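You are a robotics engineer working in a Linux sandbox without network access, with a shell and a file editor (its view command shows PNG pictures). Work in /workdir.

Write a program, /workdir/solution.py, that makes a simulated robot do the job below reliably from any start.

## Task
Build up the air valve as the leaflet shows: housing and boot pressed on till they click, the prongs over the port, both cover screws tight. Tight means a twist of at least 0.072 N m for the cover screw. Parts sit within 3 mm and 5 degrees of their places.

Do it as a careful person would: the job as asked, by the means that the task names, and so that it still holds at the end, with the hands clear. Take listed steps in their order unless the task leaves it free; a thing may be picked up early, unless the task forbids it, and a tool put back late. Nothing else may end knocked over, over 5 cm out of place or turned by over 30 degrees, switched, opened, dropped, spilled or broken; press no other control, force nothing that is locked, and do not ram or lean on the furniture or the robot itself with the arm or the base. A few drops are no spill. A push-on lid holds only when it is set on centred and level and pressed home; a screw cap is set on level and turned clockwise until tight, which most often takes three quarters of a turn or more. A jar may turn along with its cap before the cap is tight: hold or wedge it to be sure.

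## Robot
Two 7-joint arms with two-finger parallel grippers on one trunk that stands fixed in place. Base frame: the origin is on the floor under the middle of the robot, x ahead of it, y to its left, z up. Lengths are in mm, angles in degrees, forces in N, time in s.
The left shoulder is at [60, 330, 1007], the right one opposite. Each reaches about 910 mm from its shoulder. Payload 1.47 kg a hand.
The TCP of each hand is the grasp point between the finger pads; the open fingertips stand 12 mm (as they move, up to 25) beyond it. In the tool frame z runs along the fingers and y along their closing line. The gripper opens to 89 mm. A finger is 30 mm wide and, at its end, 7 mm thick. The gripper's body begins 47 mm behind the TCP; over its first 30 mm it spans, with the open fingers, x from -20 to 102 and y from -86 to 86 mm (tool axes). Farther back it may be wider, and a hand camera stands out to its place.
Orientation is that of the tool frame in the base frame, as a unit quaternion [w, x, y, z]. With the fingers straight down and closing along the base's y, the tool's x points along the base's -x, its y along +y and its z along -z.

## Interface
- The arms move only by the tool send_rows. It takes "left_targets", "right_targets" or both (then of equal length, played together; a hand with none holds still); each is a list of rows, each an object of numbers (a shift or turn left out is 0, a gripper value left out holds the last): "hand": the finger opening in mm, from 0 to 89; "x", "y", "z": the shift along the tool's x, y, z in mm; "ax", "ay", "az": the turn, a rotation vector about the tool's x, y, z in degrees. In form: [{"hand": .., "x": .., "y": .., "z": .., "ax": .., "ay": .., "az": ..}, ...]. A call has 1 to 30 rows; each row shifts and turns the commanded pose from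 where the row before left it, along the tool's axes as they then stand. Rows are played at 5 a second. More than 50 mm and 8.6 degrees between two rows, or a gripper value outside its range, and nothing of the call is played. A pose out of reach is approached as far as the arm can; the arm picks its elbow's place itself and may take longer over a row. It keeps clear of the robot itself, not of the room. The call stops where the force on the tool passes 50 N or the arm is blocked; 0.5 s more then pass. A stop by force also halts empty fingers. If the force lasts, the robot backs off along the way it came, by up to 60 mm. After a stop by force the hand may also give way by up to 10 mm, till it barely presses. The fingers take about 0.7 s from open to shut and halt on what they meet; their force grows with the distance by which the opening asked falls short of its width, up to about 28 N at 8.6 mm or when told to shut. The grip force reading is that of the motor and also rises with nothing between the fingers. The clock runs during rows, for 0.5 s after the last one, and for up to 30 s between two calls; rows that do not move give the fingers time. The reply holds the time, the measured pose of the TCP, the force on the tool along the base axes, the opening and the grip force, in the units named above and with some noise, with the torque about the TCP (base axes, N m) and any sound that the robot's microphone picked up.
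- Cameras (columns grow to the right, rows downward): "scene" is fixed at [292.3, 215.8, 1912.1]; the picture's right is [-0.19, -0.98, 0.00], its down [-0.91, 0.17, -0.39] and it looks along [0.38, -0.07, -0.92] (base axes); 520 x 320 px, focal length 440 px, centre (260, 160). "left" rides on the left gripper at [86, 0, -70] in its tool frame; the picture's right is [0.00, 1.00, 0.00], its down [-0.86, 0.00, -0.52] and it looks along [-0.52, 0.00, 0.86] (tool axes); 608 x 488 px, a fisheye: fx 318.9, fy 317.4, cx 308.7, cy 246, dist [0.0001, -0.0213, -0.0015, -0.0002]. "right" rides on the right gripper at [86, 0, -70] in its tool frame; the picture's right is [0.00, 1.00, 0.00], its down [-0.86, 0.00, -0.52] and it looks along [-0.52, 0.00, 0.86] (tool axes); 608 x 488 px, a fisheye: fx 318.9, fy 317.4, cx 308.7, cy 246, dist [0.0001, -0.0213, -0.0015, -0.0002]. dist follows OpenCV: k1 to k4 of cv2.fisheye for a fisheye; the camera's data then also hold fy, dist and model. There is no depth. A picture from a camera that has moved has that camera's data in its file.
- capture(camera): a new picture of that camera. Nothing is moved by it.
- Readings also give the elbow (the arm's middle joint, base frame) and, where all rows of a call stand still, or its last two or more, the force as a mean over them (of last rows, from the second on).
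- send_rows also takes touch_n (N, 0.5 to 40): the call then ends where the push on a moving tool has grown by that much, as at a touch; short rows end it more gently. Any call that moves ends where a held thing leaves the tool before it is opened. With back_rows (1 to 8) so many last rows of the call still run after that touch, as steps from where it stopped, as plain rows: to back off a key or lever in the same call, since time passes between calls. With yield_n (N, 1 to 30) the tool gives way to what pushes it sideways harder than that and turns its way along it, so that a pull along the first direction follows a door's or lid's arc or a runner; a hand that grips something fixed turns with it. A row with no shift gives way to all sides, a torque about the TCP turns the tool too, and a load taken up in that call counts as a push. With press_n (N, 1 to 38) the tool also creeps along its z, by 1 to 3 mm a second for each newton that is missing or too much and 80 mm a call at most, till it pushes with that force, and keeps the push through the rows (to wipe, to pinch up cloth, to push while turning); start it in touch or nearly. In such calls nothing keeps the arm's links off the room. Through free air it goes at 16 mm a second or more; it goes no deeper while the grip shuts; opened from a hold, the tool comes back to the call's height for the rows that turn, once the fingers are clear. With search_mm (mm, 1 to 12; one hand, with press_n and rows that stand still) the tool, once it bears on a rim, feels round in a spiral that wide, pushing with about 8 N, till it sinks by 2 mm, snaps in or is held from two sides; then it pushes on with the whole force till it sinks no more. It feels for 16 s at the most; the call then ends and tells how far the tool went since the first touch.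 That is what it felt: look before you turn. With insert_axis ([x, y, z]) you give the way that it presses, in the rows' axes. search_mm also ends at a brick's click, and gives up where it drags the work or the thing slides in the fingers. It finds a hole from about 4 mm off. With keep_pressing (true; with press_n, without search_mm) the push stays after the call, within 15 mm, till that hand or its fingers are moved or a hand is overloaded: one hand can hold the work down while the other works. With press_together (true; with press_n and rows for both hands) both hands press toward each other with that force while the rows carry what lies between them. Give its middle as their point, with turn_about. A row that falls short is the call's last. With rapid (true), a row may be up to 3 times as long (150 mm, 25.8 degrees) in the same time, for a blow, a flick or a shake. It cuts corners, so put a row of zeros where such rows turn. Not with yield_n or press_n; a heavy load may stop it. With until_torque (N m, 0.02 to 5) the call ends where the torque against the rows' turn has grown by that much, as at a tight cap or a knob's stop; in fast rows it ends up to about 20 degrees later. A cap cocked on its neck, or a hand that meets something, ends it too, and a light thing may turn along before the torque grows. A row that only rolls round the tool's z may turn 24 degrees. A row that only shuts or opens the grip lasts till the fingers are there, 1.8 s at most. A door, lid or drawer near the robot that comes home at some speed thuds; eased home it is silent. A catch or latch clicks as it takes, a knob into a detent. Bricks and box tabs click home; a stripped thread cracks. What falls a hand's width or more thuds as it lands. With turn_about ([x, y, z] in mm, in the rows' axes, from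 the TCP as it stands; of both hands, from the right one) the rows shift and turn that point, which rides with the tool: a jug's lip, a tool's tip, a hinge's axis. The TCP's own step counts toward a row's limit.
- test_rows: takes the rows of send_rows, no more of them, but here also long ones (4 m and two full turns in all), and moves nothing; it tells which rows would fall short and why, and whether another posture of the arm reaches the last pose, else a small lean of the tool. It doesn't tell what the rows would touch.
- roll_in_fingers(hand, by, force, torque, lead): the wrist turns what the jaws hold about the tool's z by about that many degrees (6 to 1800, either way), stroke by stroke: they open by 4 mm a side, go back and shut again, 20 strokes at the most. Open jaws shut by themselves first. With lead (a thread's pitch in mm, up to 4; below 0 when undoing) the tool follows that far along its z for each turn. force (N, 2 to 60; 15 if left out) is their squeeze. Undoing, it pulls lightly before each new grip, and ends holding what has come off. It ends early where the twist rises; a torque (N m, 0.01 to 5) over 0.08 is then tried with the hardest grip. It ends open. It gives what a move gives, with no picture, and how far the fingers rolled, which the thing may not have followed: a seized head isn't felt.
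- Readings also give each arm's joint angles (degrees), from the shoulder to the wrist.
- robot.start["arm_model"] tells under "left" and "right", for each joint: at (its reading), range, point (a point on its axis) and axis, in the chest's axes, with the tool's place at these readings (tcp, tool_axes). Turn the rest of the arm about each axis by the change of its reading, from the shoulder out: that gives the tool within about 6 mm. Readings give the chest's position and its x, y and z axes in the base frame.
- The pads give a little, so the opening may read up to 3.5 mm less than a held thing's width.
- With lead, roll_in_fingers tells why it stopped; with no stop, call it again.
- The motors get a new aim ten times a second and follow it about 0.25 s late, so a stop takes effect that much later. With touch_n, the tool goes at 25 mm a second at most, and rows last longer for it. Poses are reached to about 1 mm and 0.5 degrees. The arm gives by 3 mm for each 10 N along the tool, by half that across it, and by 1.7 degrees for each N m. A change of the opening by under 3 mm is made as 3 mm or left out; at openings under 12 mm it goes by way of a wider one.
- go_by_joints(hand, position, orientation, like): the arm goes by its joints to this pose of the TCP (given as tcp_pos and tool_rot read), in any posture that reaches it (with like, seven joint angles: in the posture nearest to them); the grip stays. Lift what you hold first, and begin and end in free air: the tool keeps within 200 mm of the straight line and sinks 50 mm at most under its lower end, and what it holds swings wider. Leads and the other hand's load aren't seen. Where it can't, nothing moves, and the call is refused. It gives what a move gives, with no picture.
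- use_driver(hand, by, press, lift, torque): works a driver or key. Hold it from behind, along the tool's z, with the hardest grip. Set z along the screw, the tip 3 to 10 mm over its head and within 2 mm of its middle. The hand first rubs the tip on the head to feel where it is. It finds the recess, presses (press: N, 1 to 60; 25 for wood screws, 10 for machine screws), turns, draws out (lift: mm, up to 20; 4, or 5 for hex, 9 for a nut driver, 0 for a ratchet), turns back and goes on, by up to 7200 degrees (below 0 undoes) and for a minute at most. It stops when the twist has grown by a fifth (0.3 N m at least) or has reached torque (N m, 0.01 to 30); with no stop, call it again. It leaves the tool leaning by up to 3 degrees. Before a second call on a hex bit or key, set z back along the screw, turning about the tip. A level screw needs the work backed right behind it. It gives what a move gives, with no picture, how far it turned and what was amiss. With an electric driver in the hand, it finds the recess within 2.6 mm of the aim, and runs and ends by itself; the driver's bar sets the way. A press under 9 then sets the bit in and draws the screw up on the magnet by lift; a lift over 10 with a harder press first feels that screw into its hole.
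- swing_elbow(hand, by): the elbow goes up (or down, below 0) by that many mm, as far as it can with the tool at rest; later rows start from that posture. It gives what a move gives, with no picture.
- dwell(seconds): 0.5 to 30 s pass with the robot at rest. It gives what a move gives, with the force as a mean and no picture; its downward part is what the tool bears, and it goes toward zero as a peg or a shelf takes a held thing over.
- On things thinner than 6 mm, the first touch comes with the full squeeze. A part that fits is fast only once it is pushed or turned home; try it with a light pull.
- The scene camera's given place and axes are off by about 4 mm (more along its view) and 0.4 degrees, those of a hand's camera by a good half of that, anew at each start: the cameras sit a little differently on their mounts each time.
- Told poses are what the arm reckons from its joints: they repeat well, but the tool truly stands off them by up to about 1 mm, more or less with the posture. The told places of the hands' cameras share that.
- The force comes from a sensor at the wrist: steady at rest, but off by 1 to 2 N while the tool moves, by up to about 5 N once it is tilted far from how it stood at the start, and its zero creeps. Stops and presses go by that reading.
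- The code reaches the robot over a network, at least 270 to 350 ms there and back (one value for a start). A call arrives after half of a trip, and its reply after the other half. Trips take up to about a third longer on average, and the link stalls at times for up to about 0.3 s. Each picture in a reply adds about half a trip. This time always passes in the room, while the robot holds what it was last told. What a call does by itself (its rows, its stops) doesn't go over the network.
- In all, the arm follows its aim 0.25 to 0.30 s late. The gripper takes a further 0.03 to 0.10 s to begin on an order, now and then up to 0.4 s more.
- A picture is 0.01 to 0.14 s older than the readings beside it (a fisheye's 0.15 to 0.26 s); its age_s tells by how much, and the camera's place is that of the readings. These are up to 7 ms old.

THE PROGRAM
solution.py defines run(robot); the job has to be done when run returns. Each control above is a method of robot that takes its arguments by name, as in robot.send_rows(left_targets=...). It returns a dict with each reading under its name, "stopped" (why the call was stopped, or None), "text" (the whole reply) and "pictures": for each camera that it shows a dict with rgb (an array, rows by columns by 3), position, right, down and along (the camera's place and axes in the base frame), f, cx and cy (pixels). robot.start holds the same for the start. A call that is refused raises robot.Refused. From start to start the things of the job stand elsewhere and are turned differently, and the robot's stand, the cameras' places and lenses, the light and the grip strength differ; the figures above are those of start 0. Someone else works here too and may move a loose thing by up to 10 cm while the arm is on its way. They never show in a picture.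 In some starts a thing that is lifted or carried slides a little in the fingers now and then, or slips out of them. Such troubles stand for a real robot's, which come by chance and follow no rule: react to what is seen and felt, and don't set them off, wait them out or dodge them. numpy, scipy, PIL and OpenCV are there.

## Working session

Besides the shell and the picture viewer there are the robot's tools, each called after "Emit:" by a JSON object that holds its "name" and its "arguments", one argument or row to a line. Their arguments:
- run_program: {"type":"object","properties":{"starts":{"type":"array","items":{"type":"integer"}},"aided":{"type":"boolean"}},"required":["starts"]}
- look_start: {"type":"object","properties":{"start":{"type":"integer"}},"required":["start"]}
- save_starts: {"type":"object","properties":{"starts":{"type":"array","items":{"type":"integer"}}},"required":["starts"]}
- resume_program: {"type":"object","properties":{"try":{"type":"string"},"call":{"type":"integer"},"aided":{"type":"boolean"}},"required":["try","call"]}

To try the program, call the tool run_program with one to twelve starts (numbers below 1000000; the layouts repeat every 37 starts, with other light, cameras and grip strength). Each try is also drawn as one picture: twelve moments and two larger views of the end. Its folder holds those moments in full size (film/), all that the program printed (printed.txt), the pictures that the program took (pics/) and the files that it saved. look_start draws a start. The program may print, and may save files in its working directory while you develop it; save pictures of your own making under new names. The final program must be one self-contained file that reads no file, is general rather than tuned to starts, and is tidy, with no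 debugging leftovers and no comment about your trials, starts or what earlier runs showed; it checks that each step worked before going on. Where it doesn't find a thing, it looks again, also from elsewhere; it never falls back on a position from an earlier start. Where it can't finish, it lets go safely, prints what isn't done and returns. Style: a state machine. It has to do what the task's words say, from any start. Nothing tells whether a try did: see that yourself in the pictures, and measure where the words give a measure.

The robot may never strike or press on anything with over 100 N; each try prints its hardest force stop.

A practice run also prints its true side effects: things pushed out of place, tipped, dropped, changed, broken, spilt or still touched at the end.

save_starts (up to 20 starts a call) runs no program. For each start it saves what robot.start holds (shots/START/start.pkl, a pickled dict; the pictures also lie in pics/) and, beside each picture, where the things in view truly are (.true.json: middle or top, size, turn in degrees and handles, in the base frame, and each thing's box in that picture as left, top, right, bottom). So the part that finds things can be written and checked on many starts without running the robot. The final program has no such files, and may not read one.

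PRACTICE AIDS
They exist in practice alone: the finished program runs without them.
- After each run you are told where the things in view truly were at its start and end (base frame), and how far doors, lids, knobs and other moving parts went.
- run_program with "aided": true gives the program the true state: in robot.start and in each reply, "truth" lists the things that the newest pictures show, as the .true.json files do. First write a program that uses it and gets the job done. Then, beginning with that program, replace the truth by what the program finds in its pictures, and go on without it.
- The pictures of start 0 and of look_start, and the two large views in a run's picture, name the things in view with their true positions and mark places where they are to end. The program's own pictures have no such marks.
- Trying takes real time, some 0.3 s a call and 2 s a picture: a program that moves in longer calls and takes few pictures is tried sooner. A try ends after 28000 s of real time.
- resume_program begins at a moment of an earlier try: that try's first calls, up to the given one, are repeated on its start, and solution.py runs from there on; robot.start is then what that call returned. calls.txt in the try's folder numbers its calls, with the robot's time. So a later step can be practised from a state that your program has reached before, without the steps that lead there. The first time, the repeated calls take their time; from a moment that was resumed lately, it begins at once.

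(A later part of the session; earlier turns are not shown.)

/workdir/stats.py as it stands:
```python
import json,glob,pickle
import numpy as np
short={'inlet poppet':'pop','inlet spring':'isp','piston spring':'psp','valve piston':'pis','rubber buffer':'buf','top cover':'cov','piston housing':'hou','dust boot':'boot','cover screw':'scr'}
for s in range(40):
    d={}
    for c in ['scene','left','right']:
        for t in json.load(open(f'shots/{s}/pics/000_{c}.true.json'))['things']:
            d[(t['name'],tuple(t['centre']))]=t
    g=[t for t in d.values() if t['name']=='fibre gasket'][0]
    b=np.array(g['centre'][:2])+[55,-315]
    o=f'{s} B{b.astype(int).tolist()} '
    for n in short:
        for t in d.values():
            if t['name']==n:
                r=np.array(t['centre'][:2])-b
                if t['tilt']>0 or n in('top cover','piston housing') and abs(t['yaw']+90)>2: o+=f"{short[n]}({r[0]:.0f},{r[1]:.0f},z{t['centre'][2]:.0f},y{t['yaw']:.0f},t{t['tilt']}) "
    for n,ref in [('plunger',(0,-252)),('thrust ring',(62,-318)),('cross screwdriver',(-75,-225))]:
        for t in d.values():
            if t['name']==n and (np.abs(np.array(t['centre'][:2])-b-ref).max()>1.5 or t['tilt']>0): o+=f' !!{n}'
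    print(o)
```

View /workdir/v/a.png

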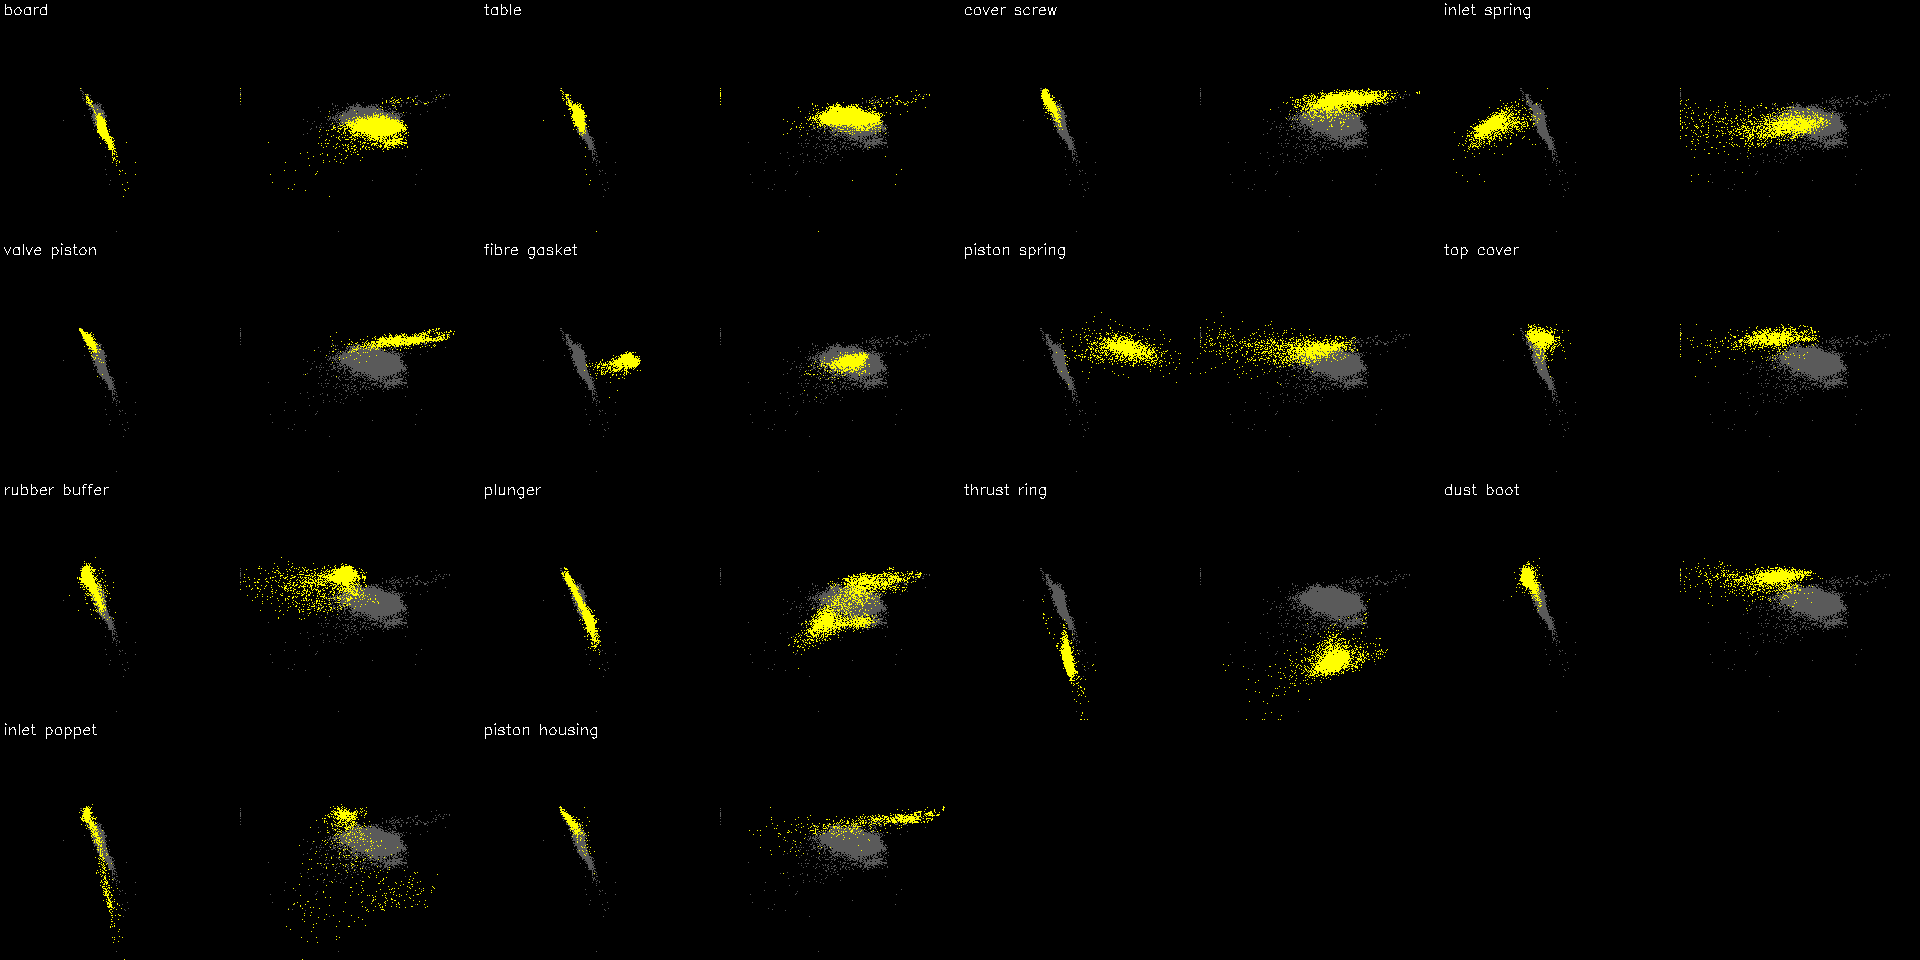

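```bash
cd /workdir; df -h . | tail -1; ls runs/031_start35/pics | head -5; cat runs/031_start35/pics/$(ls runs/031_start35/pics | grep json | tail -1) | head -c 700; python3 stats.py | cut -c1-200; nproc; python3 -c "
import cv2;print(cv2.getNumThreads())"; env | grep -i -E 'thread|malloc'
```

```text
/dev/vda        252G  2.5G   79G   4% /
546_right.json
546_right.png
550_right.json
550_right.png
554_right.json
{"position": [672.3, 76.8, 1017.9], "right": [0.5537, -0.8327, 0.0008], "down": [-0.7142, -0.4744, 0.5146], "along": [-0.4282, -0.2855, -0.8574], "f": 318.9, "cx": 308.7, "cy": 246.0, "fy": 317.4, "dist": [0.0001, -0.0213, -0.0015, -0.0002], "model": "fisheye", "age_s": 0.173}0 B[695, 130] hou(73,202,z780,y-169,t0) scr(-110,-68,z743,y-174,t80) 
1 B[645, 80] isp(131,271,z752,y92,t90) hou(123,158,z775,y-88,t23) scr(-77,-87,z755,y171,t80) 
2 B[695, 130] cov(66,-163,z767,y93,t0) scr(-135,146,z743,y-89,t80) 
3 B[645, 80] 
4 B[645, -20] pis(82,379,z765,y-125,t27) cov(98,-157,z767,y-78,t0) scr(-110,5,z749,y155,t21) 
5 B[595, 130] cov(-141,-19,z760,y-101,t12) boot(-4,-371,z757,y127,t31) 
6 B[545, -70] hou(82,165,z780,y-142,t0) boot(41,-373,z757,y97,t28) scr(-138,-175,z743,y-112,t80) 
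7 B[595, 30] psp(-132,174,z754,y-87,t90) scr(-130,-95,z743,y130,t80) 
8 B[545, -20] scr(-141,-211,z743,y-140,t80) 
9 B[645, -70] boot(-40,-376,z756,y-49,t25) scr(-78,-53,z755,y-87,t80) 
10 B[595, 30] hou(71,185,z780,y-36,t0) 
11 B[595, -70] scr(-119,-96,z743,y137,t80) 
12 B[595, 30] 
13 B[595, -20] 
14 B[695, 80] 
15 B[695, 130] isp(-129,100,z752,y90,t90) 
16 B[645, -70] psp(-146,99,z754,y89,t90) cov(84,-192,z767,y167,t0) hou(96,196,z780,y97,t0) boot(-83,-372,z757,y-60,t30) scr(-126,-104,z743,y-155,t80) scr(-140,-38,z743,y63,t80) 
17 B[595, -20] 
18 B[645, 30] 
19 B[545, -70] isp(-137,223,z752,y90,t90) hou(7,167,z780,y-120,t0) boot(-67,-370,z758,y136,t35) 
20 B[545, 30] psp(-134,185,z754,y-89,t90) boot(11,-408,z750,y80,t180) scr(137,-277,z743,y-2,t80) 
21 B[645, -20] isp(-138,351,z752,y-87,t90) hou(-94,188,z781,y-146,t3) scr(-130,-144,z743,y-178,t80) 
22 B[645, 30] pis(39,381,z764,y32,t32) scr(86,-11,z755,y59,t80) 
23 B[695, 80] isp(-132,197,z752,y87,t90) scr(-39,-99,z755,y151,t80) 
24 B[595, 130] hou(79,164,z780,y-128,t0) scr(-147,-132,z744,y-158,t79) 
25 B[695, -20] psp(33,402,z754,y-175,t90) hou(64,195,z780,y8,t0) boot(-23,-374,z756,y169,t27) 
26 B[595, -70] psp(-142,227,z754,y-87,t90) cov(43,-153,z767,y-16,t0) scr(-142,-36,z743,y-106,t80) scr(-134,5,z743,y-142,t80) 
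27 B[695, -20] 
28 B[695, 80] scr(-116,-125,z743,y-68,t80) 
29 B[645, 30] boot(-27,-371,z757,y178,t33) scr(-124,-38,z743,y94,t80) 
30 B[645, -20] isp(131,379,z752,y-54,t90) 
31 B[595, -20] cov(117,18,z765,y-90,t14) hou(93,166,z780,y69,t0) scr(-152,-15,z743,y-148,t80) scr(-141,-94,z743,y-163,t80) 
32 B[695, -20] scr(-117,-67,z749,y180,t180) 
33 B[545, 30] 
34 B[645, -70] boot(23,-375,z756,y-70,t26) 
35 B[595, 30] 
36 B[645, 130] cov(71,-158,z767,y176,t0) scr(-35,-94,z756,y103,t79) 
37 B[695, 130] hou(73,202,z780,y-169,t0) scr(-110,-68,z743,y-174,t80) 
38 B[645, 80] isp(131,271,z752,y92,t90) hou(123,158,z775,y-88,t23) 
39 B[695, 130] cov(66,-163,z767,y93,t0) 
2
2
```

```bash
cd /workdir; ls . src dev runs | head -150; cat src/a_geometry.py src/b1_shapes.py src/b2_models.py
```

```text
.:
dev
pics
runs
shots
solution.py
src
start0
stats.py
v

dev:
base0.py
build.py
checks.py
collect.py
dims.py
e1.py
expbase.py
fits.pkl
lg.sh
lib.py
mk.sh
vt.py

runs:
002_start1
004_start3
005_start3
006_start12
006_start35
007_start12
007_start35
008_start12
008_start35
009_start12
010_start12
010_start35
011_start1
011_start16
011_start20
011_start32
011_start4
011_start5
012_start12
012_start33
012_start35
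013_start35
014_start35
015_start35
016_start35
017_start35
018_start35
019_start35
020_start35
021_start35
022_start35
023_start1
023_start2
023_start6
023_start7
023_start8
023_start9
024_start35
025_start35
026_start35
027_start35
028_start35
029_start35
030_start35
031_start35

src:
a_geometry.py
b1_shapes.py
b2_models.py
c_vision.py
d_arm.py
"""Builds up the air valve shown on the leaflet.

Every part is found by fitting its outline to pictures of the hand cameras. Grasps are planned
against a height map of the bench. A state machine takes each part through find, pick, fit and
verify, and goes back to looking whenever a check fails.

Lengths are in mm and angles in degrees; poses are 4 x 4 matrices in the base frame.
"""
import itertools
from dataclasses import dataclass, field

import cv2
import numpy as np
from scipy import ndimage
from scipy.spatial.transform import Rotation

# ------------------------------------------------------------------------------------ geometry

UP = np.array([0.0, 0.0, 1.0])


class Trouble(Exception):
    """A step did not go as planned."""


def unit(v):
    v = np.asarray(v, float)
    return v / (np.linalg.norm(v, axis=-1, keepdims=True) + 1e-12)


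def turn(vector):
    return Rotation.from_rotvec(np.asarray(vector, float), degrees=True).as_matrix()


def turn_of(matrix):
    return Rotation.from_matrix(matrix[:3, :3]).as_rotvec(degrees=True)


def swing(a, b):
    """The shortest rotation that takes direction a to direction b."""
    axis = np.cross(a, b)
    if np.linalg.norm(axis) < 1e-9:
        axis = np.cross(a, [0.6, 0.8, 0.0])
    return turn(unit(axis) * angle(a, b))


def angle(a, b):
    return float(np.degrees(np.arccos(np.clip(unit(a) @ unit(b), -1, 1))))


def wrap(degrees):
    return (degrees + 180) % 360 - 180


def heading(degrees):
    return np.array([np.cos(np.radians(degrees)), np.sin(np.radians(degrees)), 0.0])


def bearing(v):
    return float(np.degrees(np.arctan2(v[1], v[0])))


def pose(position=(0, 0, 0), rotation=None):
    matrix = np.eye(4)
    matrix[:3, 3] = position
    if rotation is not None:
        matrix[:3, :3] = rotation[:3, :3]
    return matrix


def inverse(matrix):
    return pose(-matrix[:3, :3].T @ matrix[:3, 3], matrix[:3, :3].T)


def apply(matrix, points):
    return np.asarray(points, float) @ matrix[:3, :3].T + matrix[:3, 3]


def shifted(matrix, by):
    return pose(matrix[:3, 3] + by, matrix)


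def raised(matrix, by):
    return shifted(matrix, by * UP)


def turned(matrix, vector, about):
    """The pose after a rotation about a point of the base frame."""
    rotation = turn(vector)
    return pose(about + rotation @ (matrix[:3, 3] - about), rotation @ matrix[:3, :3])


def tilt_of(matrix):
    return angle(matrix[:3, 2], UP)


def span(low, high, step):
    return np.linspace(low, high, max(2, int(np.ceil(abs(high - low) / step)) + 1))


def lattice(*axes):
    return np.stack(np.meshgrid(*axes, indexing="ij"), -1).reshape(-1, len(axes))



# -------------------------------------------------------------------------------------- shapes


def circle(radius, centre=(0, 0), step=2.5):
    t = np.linspace(0, 2 * np.pi, max(12, int(2 * np.pi * radius / step)), endpoint=False)
    return np.column_stack([np.cos(t), np.sin(t)]) * radius + centre


def mirrored(half):
    half = np.array(half, float)
    return np.vstack([half, half[::-1] * [1, -1]])


def rectangle(x0, x1, y0, y1):
    return np.array([(x0, y0), (x1, y0), (x1, y1), (x0, y1)], float)


def tube(outer, inner, height):
    return [(inner, 0), (outer, 0), (outer, height), (inner, height)]


def walk(outline, step):
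    """Points along a closed outline, with the direction of the outline at each."""
    points, directions = [], []
    for a, b in zip(outline, np.roll(outline, -1, 0)):
        count = max(1, int(round(np.linalg.norm(b - a) / step)))
        points.append(a + (np.arange(count)[:, None] + 0.5) / count * (b - a))
        directions.append(np.tile(unit(b - a), (count, 1)))
    return np.vstack(points), np.vstack(directions)


def at_height(points, z):
    return np.column_stack([points, np.broadcast_to(z, len(points))])


class Region:
    """The signed distance to a flat outline with holes."""

    def __init__(self, outline, holes=()):
        self.step = max(0.2, np.ptp(outline, axis=0).max() / 600)
        self.origin = outline.min(0) - 8
        size = ((np.ptp(outline, axis=0) + 16) / self.step).astype(int)
        mask = np.zeros(size, np.uint8)
        for loop, value in [(outline, 1)] + [(hole, 0) for hole in holes]:
            cells = np.round((loop - self.origin) / self.step * 16).astype(np.int32)
            cv2.fillPoly(mask, [cells[:, ::-1].copy()], value, shift=4)
        outside, inside = (ndimage.distance_transform_edt(m) for m in (1 - mask, mask))
        self.grid = np.where(mask, 1 - inside, outside).astype(np.float32) * self.step

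    def __call__(self, a, b):
        i, j = (np.clip((v - origin) / self.step + 0.5, 0, size - 1).astype(int)
                for v, origin, size in zip((a, b), self.origin, self.grid.shape))
        return self.grid[i, j]


class Shape:
    """A solid made of a profile (radius, height) turned about z, and of flat plates.

    A plate is (outline, holes, bottom, top). The profile runs anticlockwise.
    """

    def __init__(self, profile=(), plates=(), step=2.0):
        self.profile, self.step = np.array(profile, float).reshape(-1, 2), step
        self.round = not plates
        self.section = None
        self.plates = [(Region(outline, holes), low, high) for outline, holes, low, high in plates]
        edges, skin = [], []
        if len(profile):
            radii = np.where(self.profile[:, 0] > 0, self.profile[:, 0], -9)
            self.section = Region(np.column_stack([radii, self.profile[:, 1]]))
            sides = unit(np.roll(self.profile, -1, 0) - self.profile)
            self.normals = sides[:, ::-1] * [1, -1]
            for i, (radius, z) in enumerate(self.profile):
                if radius > 0:
                    out = unit(circle(radius, step=step))
                    faces = [at_height(out * n[0], n[1]) for n in self.normals[[i - 1, i]]]
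                    edges.append([at_height(out * radius, z),
                                  at_height(out[:, ::-1] * [-1, 1], 0), *faces])
            skin += [at_height(circle(radius, step=step), z)
                     for radius, z in np.vstack([walk(self.profile, step)[0], self.profile])]
        for (outline, holes, low, high), (region, _, _) in zip(plates, self.plates):
            for loop in (outline, *holes):
                points, along = walk(loop, step)
                across = at_height(along[:, ::-1] * [1, -1], 0)
                for z, face in {low: -UP, high: UP}.items():
                    edges.append([at_height(points, z), at_height(along, 0), across,
                                  np.tile(face, (len(points), 1))])
                skin += [at_height(points, z) for z in span(low, high, step)]
            inner = lattice(*(span(a, b, step) for a, b in zip(outline.min(0), outline.max(0))))
            skin += [at_height(inner[region(*inner.T) < 0], z) for z in (low, high)]
        skin = np.vstack(skin)
        self.skin = skin[self.distance(skin) > -0.6]
        self.centre = (self.skin.min(0) + self.skin.max(0)) / 2
        self.radius = np.linalg.norm(self.skin - self.centre, axis=1).max()
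        self.height = self.skin[:, 2].max()
        edges = [np.vstack(column) for column in zip(*edges)]
        creased = np.sum(edges[2] * edges[3], 1) < 0.8
        real = self.stands_out(*edges[:3]) | ~creased
        self.edges, self.creased = [column[real] for column in edges], creased[real]

    def distance(self, points):
        x, y, z = np.moveaxis(points, -1, 0)
        distance = self.section(np.hypot(x, y), z) if self.section else np.inf
        for region, low, high in self.plates:
            distance = np.minimum(distance,
                                  np.maximum(region(x, y), np.maximum(low - z, z - high)))
        return distance

    def stands_out(self, points, tangents, normals):
        """Which edges are not buried in the solid or flush with one of its faces."""
        a, b = 0.9 * unit(circle(4, step=0.6) + 0.01).T[:, :, None, None]
        around = points + a * normals + b * np.cross(tangents, normals)
        inside = (self.distance(around) <= 0.05).mean(0)
        return (abs(inside - 0.5) > 0.09) & (inside < 0.92)

    def outline(self, eye):
        """Points and directions of all lines that can show as edges from this place."""
        points, tangents, first, second = self.edges
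        sight = eye - points
        shown = self.creased | (np.sum(first * sight, 1) * np.sum(second * sight, 1) < 0)
        points, tangents = [points[shown]], [tangents[shown]]
        for i, (a, b) in enumerate(zip(self.profile, np.roll(self.profile, -1, 0))):
            outward, upward = self.normals[i]
            if outward < 0.3 or np.linalg.norm(b - a) < 1.9:
                continue
            cosine = (a[0] - upward * (eye[2] - a[1]) / outward) / (np.hypot(*eye[:2]) + 1e-6)
            if abs(cosine) < 1:
                line = walk(np.array([a, b]), 0.75 * self.step)[0]
                line = line[:len(line) // 2]
                for side in (1, -1):
                    out = heading(bearing(eye) + side * np.degrees(np.arccos(cosine)))
                    points.append(line[:, :1] * out + line[:, 1:] * UP)
                    tangents.append(np.tile(unit((b - a) @ [out, UP]), (len(line), 1)))
        return np.vstack(points), np.vstack(tangents)

    def hides(self, points, eye):
        """Which points lie behind the solid; both are given in the shape's frame."""
        sight = unit(eye - points)
        middle = np.sum((self.centre - points) * sight, 1)
        miss = np.sum((points + middle[:, None] * sight - self.centre) ** 2, 1)
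        near = np.flatnonzero((miss < self.radius ** 2) & (middle > -self.radius))
        hidden = np.zeros(len(points), bool)
        travel = np.maximum(middle[near] - self.radius, 0.8)
        while len(near):
            distance = self.distance(points[near] + travel[:, None] * sight[near])
            hidden[near[distance < -0.25]] = True
            travel = travel + np.maximum(distance, 1.0)
            going = (distance >= -0.25) & (travel < middle[near] + self.radius)
            near, travel = near[going], travel[going]
        return hidden


def spring(outer, inner, height):
    return Shape([(inner + 0.8, 1), (outer - 0.8, 1), (outer, 2.8), (outer, height - 2.8),
                  (outer - 0.8, height - 1), (inner + 0.8, height - 1), (inner, height - 2.8),
                  (inner, 2.8)])


SCREW_HOLES = [(2.3, 46.5), (2.3, -46.5)]
QUARTER = np.array([(31.8, 3), (31, 8), (29.9, 14), (29.9, 25.3), (28.5, 28.5), (25.3, 29.9),
                    (14, 29.9), (8, 31), (3, 31.8)])
FLANGE = Shape(plates=[(mirrored(np.vstack([QUARTER, QUARTER[::-1] * [-1, 1]])),
                        [circle(24.3)] + [circle(1.8, c) for c in lattice(*[[-23.8, 23.8]] * 2)],
                        0, 0)])
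INLET_SPRING = spring(12.1, 9.1, 29.4)
PISTON_SPRING = spring(14.6, 11.3, 34.4)
POPPET = Shape([(0, 0), (8.75, 0), (8.75, 14), (16.1, 14), (15.9, 16.5), (5.8, 16.5), (5.8, 35.3),
                (5, 36.5), (0, 36.5)])
GASKET = Shape(tube(31.9, 24.9, 1.8))
PISTON = Shape([(0, 0), (11, 0), (11, 12), (30.4, 12), (30.4, 22.8), (6.9, 22.8), (6.9, 45.3),
                (0, 45.3)])
BUFFER = Shape(tube(17, 7.5, 13))
RING = Shape(tube(18.9, 7.4, 4.3))
PLUNGER = Shape(tube(6, 0, 37.2), step=1.5)
BOOT = Shape([(12.6, 0), (16.3, 0), (16.3, 10.5), (9.3, 21), (6.1, 21), (6.1, 17), (12.6, 9)])
SCREW = Shape([(0, 0), (1.9, 0), (1.9, 14), (4.2, 14), (4.2, 18), (0, 18)], step=1.0)
HOUSING = Shape(
    [(15.5, 0), (22, 0), (22, 7), (36, 7), (36, 48), (31.6, 48), (31.6, 11), (21.3, 11),
     (21.3, 27.4), (15.5, 27.4)],
    [(mirrored([(49, 7.2), (45.7, 11.5), (40.2, 16.9), (35.6, 24.6), (26.6, 35.1), (24.7, 48.7),
                (21.6, 52.2), (7, 62.2), (2.3, 64), (-2, 62.2), (-17.6, 50.5), (-52.7, 52),
                (-54.6, 50.2), (-55, 39), (-53, 37.1), (-23.1, 34.3), (-29.6, 28.3),
                (-35.4, 20.6), (-39.2, 12), (-40.8, 4)]),
      [circle(36)] + [circle(2.8, c) for c in SCREW_HOLES], 48.5, 55.4)], step=2.5)
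COVER = Shape(
    [(6.4, 0), (35, 0), (35, 4), (23.7, 4.5), (23.7, 21.7), (11.8, 21.7), (11.8, 30.2),
     (6.4, 30.2)],
    [(mirrored([(37.9, 11.6), (29.3, 30.3), (8.1, 57), (-3.5, 57), (-26.8, 32.8), (-39.4, 14.6),
                (-52, 7.3)]),
      [circle(6.4)] + [circle(2.6, c) for c in SCREW_HOLES], 4, 8.4)], step=2.5)
```

```bash
cd /workdir; cat src/c_vision.py src/d_arm.py
```

```text
# -------------------------------------------------------------------------------------- vision

TIP_GAPS, TIP_LENGTHS = [0, 12, 30, 50, 70, 89], [25.1, 25.8, 25.6, 23.5, 19.5, 12.8]


def tip_length(gap):
    """How far the fingertips stand beyond the TCP."""
    return float(np.interp(gap, TIP_GAPS, TIP_LENGTHS))


def gripper_boxes(gap):
    """The gripper as boxes (x0, x1, y0, y1, z0, z1) of the tool frame."""
    tip, y = tip_length(gap), gap / 2
    finger = [(-16, 16, y, y + 6.5, tip - 41, tip), (-9, 9, y, y + 12, tip - 41, tip - 9),
              (-17, 17, y - 2, y + 24, tip - 56, tip - 40), (-19, 19, 0, y + 42, -80, tip - 56)]
    other = [(x0, x1, -y1, -y0, z0, z1) for x0, x1, y0, y1, z0, z1 in finger]
    return np.array(finger + other + [(-38, 38, -48, 48, -200, -48)], float)


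def box_points(box, step):
    points = lattice(*(span(low, high, step) for low, high in box.reshape(3, 2)))
    return points[((points == box[::2]) | (points == box[1::2])).any(1)]


class View:
    """A picture of a hand camera."""

    def __init__(self, picture, arm):
        self.arm, self.tool = arm, arm.tool
        axes = np.column_stack([picture[name] for name in ("right", "down", "along")])
        self.told = pose(picture["position"], Rotation.from_matrix(axes).as_matrix())
        self.focal = np.array([picture["f"], picture["fy"]])
        self.middle = np.array([picture["cx"], picture["cy"]])
        self.lens = [*picture["dist"][::-1], 1.0]
        self.rgb = picture["rgb"]
        self.image = cv2.GaussianBlur(picture["rgb"].astype(np.float32), (0, 0), 0.6)
        self.slopes = [cv2.Scharr(self.image, -1, dx, 1 - dx, scale=1 / 32) for dx in (1, 0)]
        self.open = np.zeros(self.image.shape[:2], np.uint8)
        cv2.circle(self.open, np.round(self.middle).astype(int).tolist(), 300, 1, -1)
        self.open[:3] = self.open[-3:] = 0
        for box in gripper_boxes(arm.gap):
            points = box_points(box + [-1, 1, -1, 1, 0, 1], 12)
            hull = cv2.convexHull(self.project(apply(self.tool, points[points[:, 2] > -90])))
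            cv2.fillConvexPoly(self.open, np.round(hull).astype(np.int32), 0)

    @property
    def camera(self):
        return self.told @ self.arm.mount

    def project(self, points):
        camera = self.camera
        local = (points - camera[:3, 3]) @ camera[:3, :3]
        off_axis = np.hypot(local[..., 0], local[..., 1]) + 1e-9
        theta = np.arctan2(off_axis, local[..., 2])
        scale = self.arm.zoom * theta * np.polyval(self.lens, theta ** 2) / off_axis
        return (self.middle + self.focal * local[..., :2] * scale[..., None]).astype(np.float32)

    def sample(self, image, pixels, method=cv2.INTER_LINEAR):
        return cv2.remap(image, pixels.astype(np.float32), None, method)

    def shows(self, pixels):
        column, row = np.moveaxis(np.round(pixels).astype(int), -1, 0)
        rows, columns = self.open.shape
        return self.open[np.clip(row, 0, rows - 1), np.clip(column, 0, columns - 1)] > 0

    def unhidden(self, points, things):
        """Which points can be seen past the gripper and the things, given as (shape, pose)."""
        seen = self.shows(self.project(points))
        for shape, place in things:
            back = inverse(place)
            seen[seen] = ~shape.hides(apply(back, points[seen]), apply(back, self.camera[:3, 3]))
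        return seen


class Edges:
    """The visible edges of a shape in a view, each with the image edges found across it."""

    def __init__(self, view, shape, place, others, reach):
        self.view = view
        eye = view.camera[:3, 3]
        points, tangents = shape.outline(apply(inverse(place), eye))
        tangents = tangents @ place[:3, :3].T
        world = apply(place, points)
        seen = (view.unhidden(world, [(shape, place), *others])
                & (abs(np.sum(unit(world - eye) * tangents, 1)) < 0.95))
        self.points, world = points[seen], world[seen]
        self.pixels = view.project(world)
        along = unit(view.project(world + 0.3 * tangents[seen]) - self.pixels)
        self.across = along[:, ::-1] * [1, -1]
        self.gain = np.column_stack([self.offset(world + step) for step in np.eye(3)])
        self.found = self.strength = np.zeros((0, 1))
        if not seen.any():
            return
        steps = np.arange(-reach - 0.5, reach + 0.6, 0.5)
        strip = self.pixels[:, None] + steps[:, None] * self.across[:, None]
        dx, dy = (sum(view.sample(slope, strip + side * along[:, None], cv2.INTER_CUBIC)
                      for side in (-0.8, 0.8)) for slope in view.slopes)
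        slope, skew = (np.linalg.norm(dx * d[:, None, :1] + dy * d[:, None, 1:], axis=2)
                       for d in (self.across, along))
        before, peak, after = slope[:, :-2], slope[:, 1:-1], slope[:, 2:]
        is_peak = (peak >= before) & (peak > after) & view.shows(strip[:, 1:-1])
        bend = np.maximum(2 * peak - before - after, 1e-6)
        self.found = steps[1:-1] + 0.25 * (after - before) / bend * is_peak
        light = view.sample(view.image, strip).mean(2)[:, 1:-1] + 20
        contrast = np.maximum(peak - 1.5 * skew[:, 1:-1], 0) / light
        self.strength = is_peak * contrast ** 2 / (contrast ** 2 + 0.12 ** 2)

    def offset(self, world):
        return np.sum((self.view.project(world) - self.pixels) * self.across, 1)

    def match(self, place, blur):
        """How far each edge is from its match in the image, in pixels, and how sure that is."""
        miss = self.found - self.offset(apply(place, self.points))[:, None]
        weight = self.strength * np.exp(-0.5 * (miss / blur) ** 2)
        total = weight.sum(1)
        return (weight * miss).sum(1) / (total + 1e-9), total / (total + 0.15), weight.max(1)

    def jacobian(self, place, about):
        arms = apply(place, self.points) - about
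        return np.hstack([self.gain, np.radians(np.cross(arms, self.gain))])


def moved(place, step, about):
    return shifted(turned(place, step[3:], about), step[:3])


BLURS = (6.0, 4.0, 2.6, 1.7, 1.1, 0.8)
EDGE_NOISE = 2.0        # pixels; generous, since the errors of neighbouring points go together


def fit(shape, guess, views, doubt=(8, 8, 8, 15, 15, 15), others=(), blurs=BLURS[1:]):
    """Moves the guess till its edges match; `doubt` is how far off it may be in each freedom.

    Returns the pose and, for every visible edge point, how well it is borne out (0 to 1).
    """
    place, total, stiffness = guess, np.zeros(6), 1 / np.square(doubt)
    for blur in blurs:
        edges = [Edges(view, shape, place, others, np.ceil(2.2 * blur)) for view in views]
        for _ in range(4):
            about = apply(place, shape.centre)
            miss, weight, _ = map(np.concatenate, zip(*(e.match(place, blur) for e in edges)))
            rows = np.vstack([e.jacobian(place, about) for e in edges])
            weighted = rows.T * weight / max(EDGE_NOISE, 1.5 * blur) ** 2
            step = np.linalg.solve(weighted @ rows + np.diag(stiffness),
                                   weighted @ miss - stiffness * total)
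            place, total = moved(place, step, about), total + step
    return place, np.concatenate([e.match(place, 1.0)[2] for e in edges])


def calibrate(shape, place, views):
    """Finds the thing's pose and the true mounts of the cameras together."""
    arms = list({view.arm: None for view in views})
    doubt = np.array([5, 5, 0.5, 0.3, 0.3, 5] + [2, 2, 2, 0.3, 0.3, 0.3, 0.005] * len(arms))
    total = np.zeros(len(doubt))
    for blur in BLURS + BLURS[-1:]:
        edges = [Edges(view, shape, place, (), np.ceil(2.2 * blur)) for view in views]
        for _ in range(4):
            about = apply(place, shape.centre)
            normal, pull = np.diag(doubt ** -2.0), -total / doubt ** 2
            for e in edges:
                camera, first = e.view.camera, 6 + 7 * arms.index(e.view.arm)
                rows = np.zeros((len(e.points), len(doubt)))
                rows[:, :6] = e.jacobian(place, about)
                rows[:, first:first + 6] = -(e.jacobian(place, camera[:3, 3])
                                             @ np.kron(np.eye(2), camera[:3, :3]))
                rows[:, first + 6] = np.sum((e.pixels - e.view.middle) * e.across, 1)
                miss, weight, _ = e.match(place, blur)
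                weighted = rows.T * weight / max(EDGE_NOISE, 1.5 * blur) ** 2
                normal, pull = normal + weighted @ rows, pull + weighted @ miss
            step = np.linalg.solve(normal, pull)
            place, total = moved(place, step[:6], about), total + step
            for arm, change in zip(arms, step[6:].reshape(-1, 7)):
                arm.mount = arm.mount @ pose(change[:3], turn(change[3:6]))
                arm.zoom *= 1 + change[6]
    return place, np.concatenate([e.match(place, 1.0)[2] for e in edges])

# ------------------------------------------------------------------------------------ the arms

FINGERS_DOWN = np.diag([1.0, -1.0, -1.0])       # the camera is on the side away from the robot
ARM_LENGTH, WRIST_BACK, WRIST_SIDE = 646.0, 246.7, 76.0
ELBOW_UP = [0, -10, 0, 100, 0, 100, 0]
MAX_TWIST = 150
OPEN = 89.0


def tool_rotation(direction, twist):
    """Fingers along `direction`, rolled by `twist` from the posture with the camera outward."""
    return swing(-UP, direction) @ turn(twist * UP) @ FINGERS_DOWN


def twist_of(tool):
    return bearing(swing(tool[:3, 2], -UP) @ tool[:3, 0])


def blend(a, b, share):
    """A tool pose between two others, on a way that keeps the last joint off its stop."""
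    lean_a, lean_b = turn_of(swing(-UP, a[:3, 2])), turn_of(swing(-UP, b[:3, 2]))
    direction = turn(lean_a + share * (lean_b - lean_a)) @ -UP
    twist = twist_of(a) + share * (twist_of(b) - twist_of(a))
    return pose(a[:3, 3] + share * (b[:3, 3] - a[:3, 3]), tool_rotation(direction, twist))


class Arm:
    """One arm with its gripper and camera. `tool` is the measured pose, `aim` the commanded one."""

    def __init__(self, robot, name):
        self.robot, self.name = robot, name
        self.side = 1 if name == "left" else -1
        self.shoulder = (np.array(robot.start["chest position"])
                         + robot.start["arm_model"][name]["point"][1])
        self.mount, self.zoom = np.eye(4), 1.0      # corrections of the camera's told data
        self.read(robot.start)
        self.aim = self.tool

    def read(self, reply):
        w, x, y, z = reply[f"{self.name}_tool_rot"]
        self.tool = pose(reply[f"{self.name}_tcp_pos"],
                         Rotation.from_quat([x, y, z, w]).as_matrix())
        self.gap = reply[f"{self.name}_finger_gap"]
        self.force = np.array(reply[f"{self.name}_ft_force"])
        self.torque = np.array(reply[f"{self.name}_ft_torque"])
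        self.reply = reply

    def wrist(self, tool):
        along = tool[:3, 2]
        back = tool[:3, 3] - WRIST_BACK * along
        inward = swing(-UP, along) @ unit((self.shoulder - back) * [1, 1, 0])
        return back + WRIST_SIDE * inward

    def slack(self, tool):
        """How much farther the arm could stretch at this pose."""
        return ARM_LENGTH - np.linalg.norm(self.wrist(tool) - self.shoulder)

    def outward(self, point):
        return unit((point - self.shoulder) * [1, 1, 0])

    def strain(self, tool):
        """How far the last joint is from the middle of its range."""
        return abs(twist_of(tool) - bearing(self.outward(self.wrist(tool))))

    def reaches(self, tool, slack=0.0):
        return self.slack(tool) >= slack and self.strain(tool) <= MAX_TWIST

    def leaned(self, tool, slack=0.0):
        """The pose, leaned outward about the fingertips as far as the arm's length asks."""
        tips = apply(tool, [0, 0, 25])
        axis = np.cross(self.outward(tips), UP)
        for lean in range(70):
            candidate = turned(tool, lean * axis, tips)
            if self.slack(candidate) >= slack:
                return candidate
        raise Trouble("a place is out of reach")

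    def path(self, start, goal, step):
        count = max(np.linalg.norm(goal[:3, 3] - start[:3, 3]) / step,
                    (abs(twist_of(goal) - twist_of(start)) + angle(start[:3, 2], goal[:3, 2])) / 8)
        count = max(1, int(np.ceil(count)))
        return [blend(start, goal, (i + 1) / count) for i in range(count)]

    def play(self, poses, gap=None, **options):
        """Runs through the poses; returns why the arm stopped early, or None."""
        rows, ends, last = [], [], self.aim
        for goal in poses:
            change = inverse(last) @ goal
            count = int(max(np.linalg.norm(change[:3, 3]) / 49,
                            np.linalg.norm(turn_of(change)) / 8.5)) + 1
            for left in range(count, 0, -1):
                change = inverse(last) @ goal
                shift, rotation = change[:3, 3] / left, turn_of(change) / left
                rows.append(dict(zip(("x", "y", "z", "ax", "ay", "az"),
                                     map(float, (*shift, *rotation)))))
                last = last @ pose(shift, turn(rotation))
                ends.append(last)
        if gap is not None:
            rows[0]["hand"] = float(np.clip(gap, 0, OPEN))
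        for first in range(0, len(rows), 30):
            reply = self.robot.send_rows(**{f"{self.name}_targets": rows[first:first + 30]},
                                         **options)
            self.read(reply)
            self.aim = ends[first:first + 30][-1]
            drift = inverse(self.aim) @ self.tool
            if reply["stopped"] or "press_n" in options or np.linalg.norm(drift[:3, 3]) > 3:
                self.aim = self.tool
            elif len(rows) > 1:
                self.aim = self.aim @ pose(0.25 * drift[:3, 3], turn(0.25 * turn_of(drift)))
            if reply["stopped"]:
                return reply["stopped"]
        return None

    def move(self, *goals, step=40.0, gap=None):
        """Moves through free air."""
        poses, last = [], self.aim
        for goal in goals:
            poses += [self.leaned(p, -2.0) for p in self.path(last, goal, step)]
            last = goal
        stopped = self.play(poses, gap)
        if stopped:
            raise Trouble(f"the {self.name} hand was stopped: {stopped}")
        if np.linalg.norm(self.tool[:3, 3] - poses[-1][:3, 3]) > 6:
            raise Trouble(f"the {self.name} hand fell short")

    def feel(self, goal, force=2.5, step=4.0):
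        """Moves slowly towards the goal; tells whether something was touched on the way."""
        return bool(self.play(self.path(self.aim, goal, step), touch_n=force))

    def grip(self, gap):
        self.play([self.aim], gap)
        return self.gap

    def park(self):
        """Puts the hand aside, with the elbow up and the last joint in the middle of its range."""
        goal = pose([380, 400 * self.side, 1080], FINGERS_DOWN)
        x, y, z, w = Rotation.from_matrix(goal[:3, :3]).as_quat()
        try:
            self.read(self.robot.go_by_joints(hand=self.name, position=goal[:3, 3].tolist(),
                                              orientation=[w, x, y, z], like=ELBOW_UP))
        except self.robot.Refused:
            return False
        self.aim = self.tool
        return True

    def look(self):
        self.play([self.aim])
        return View(self.robot.capture(camera=self.name)["pictures"][self.name], self)
```

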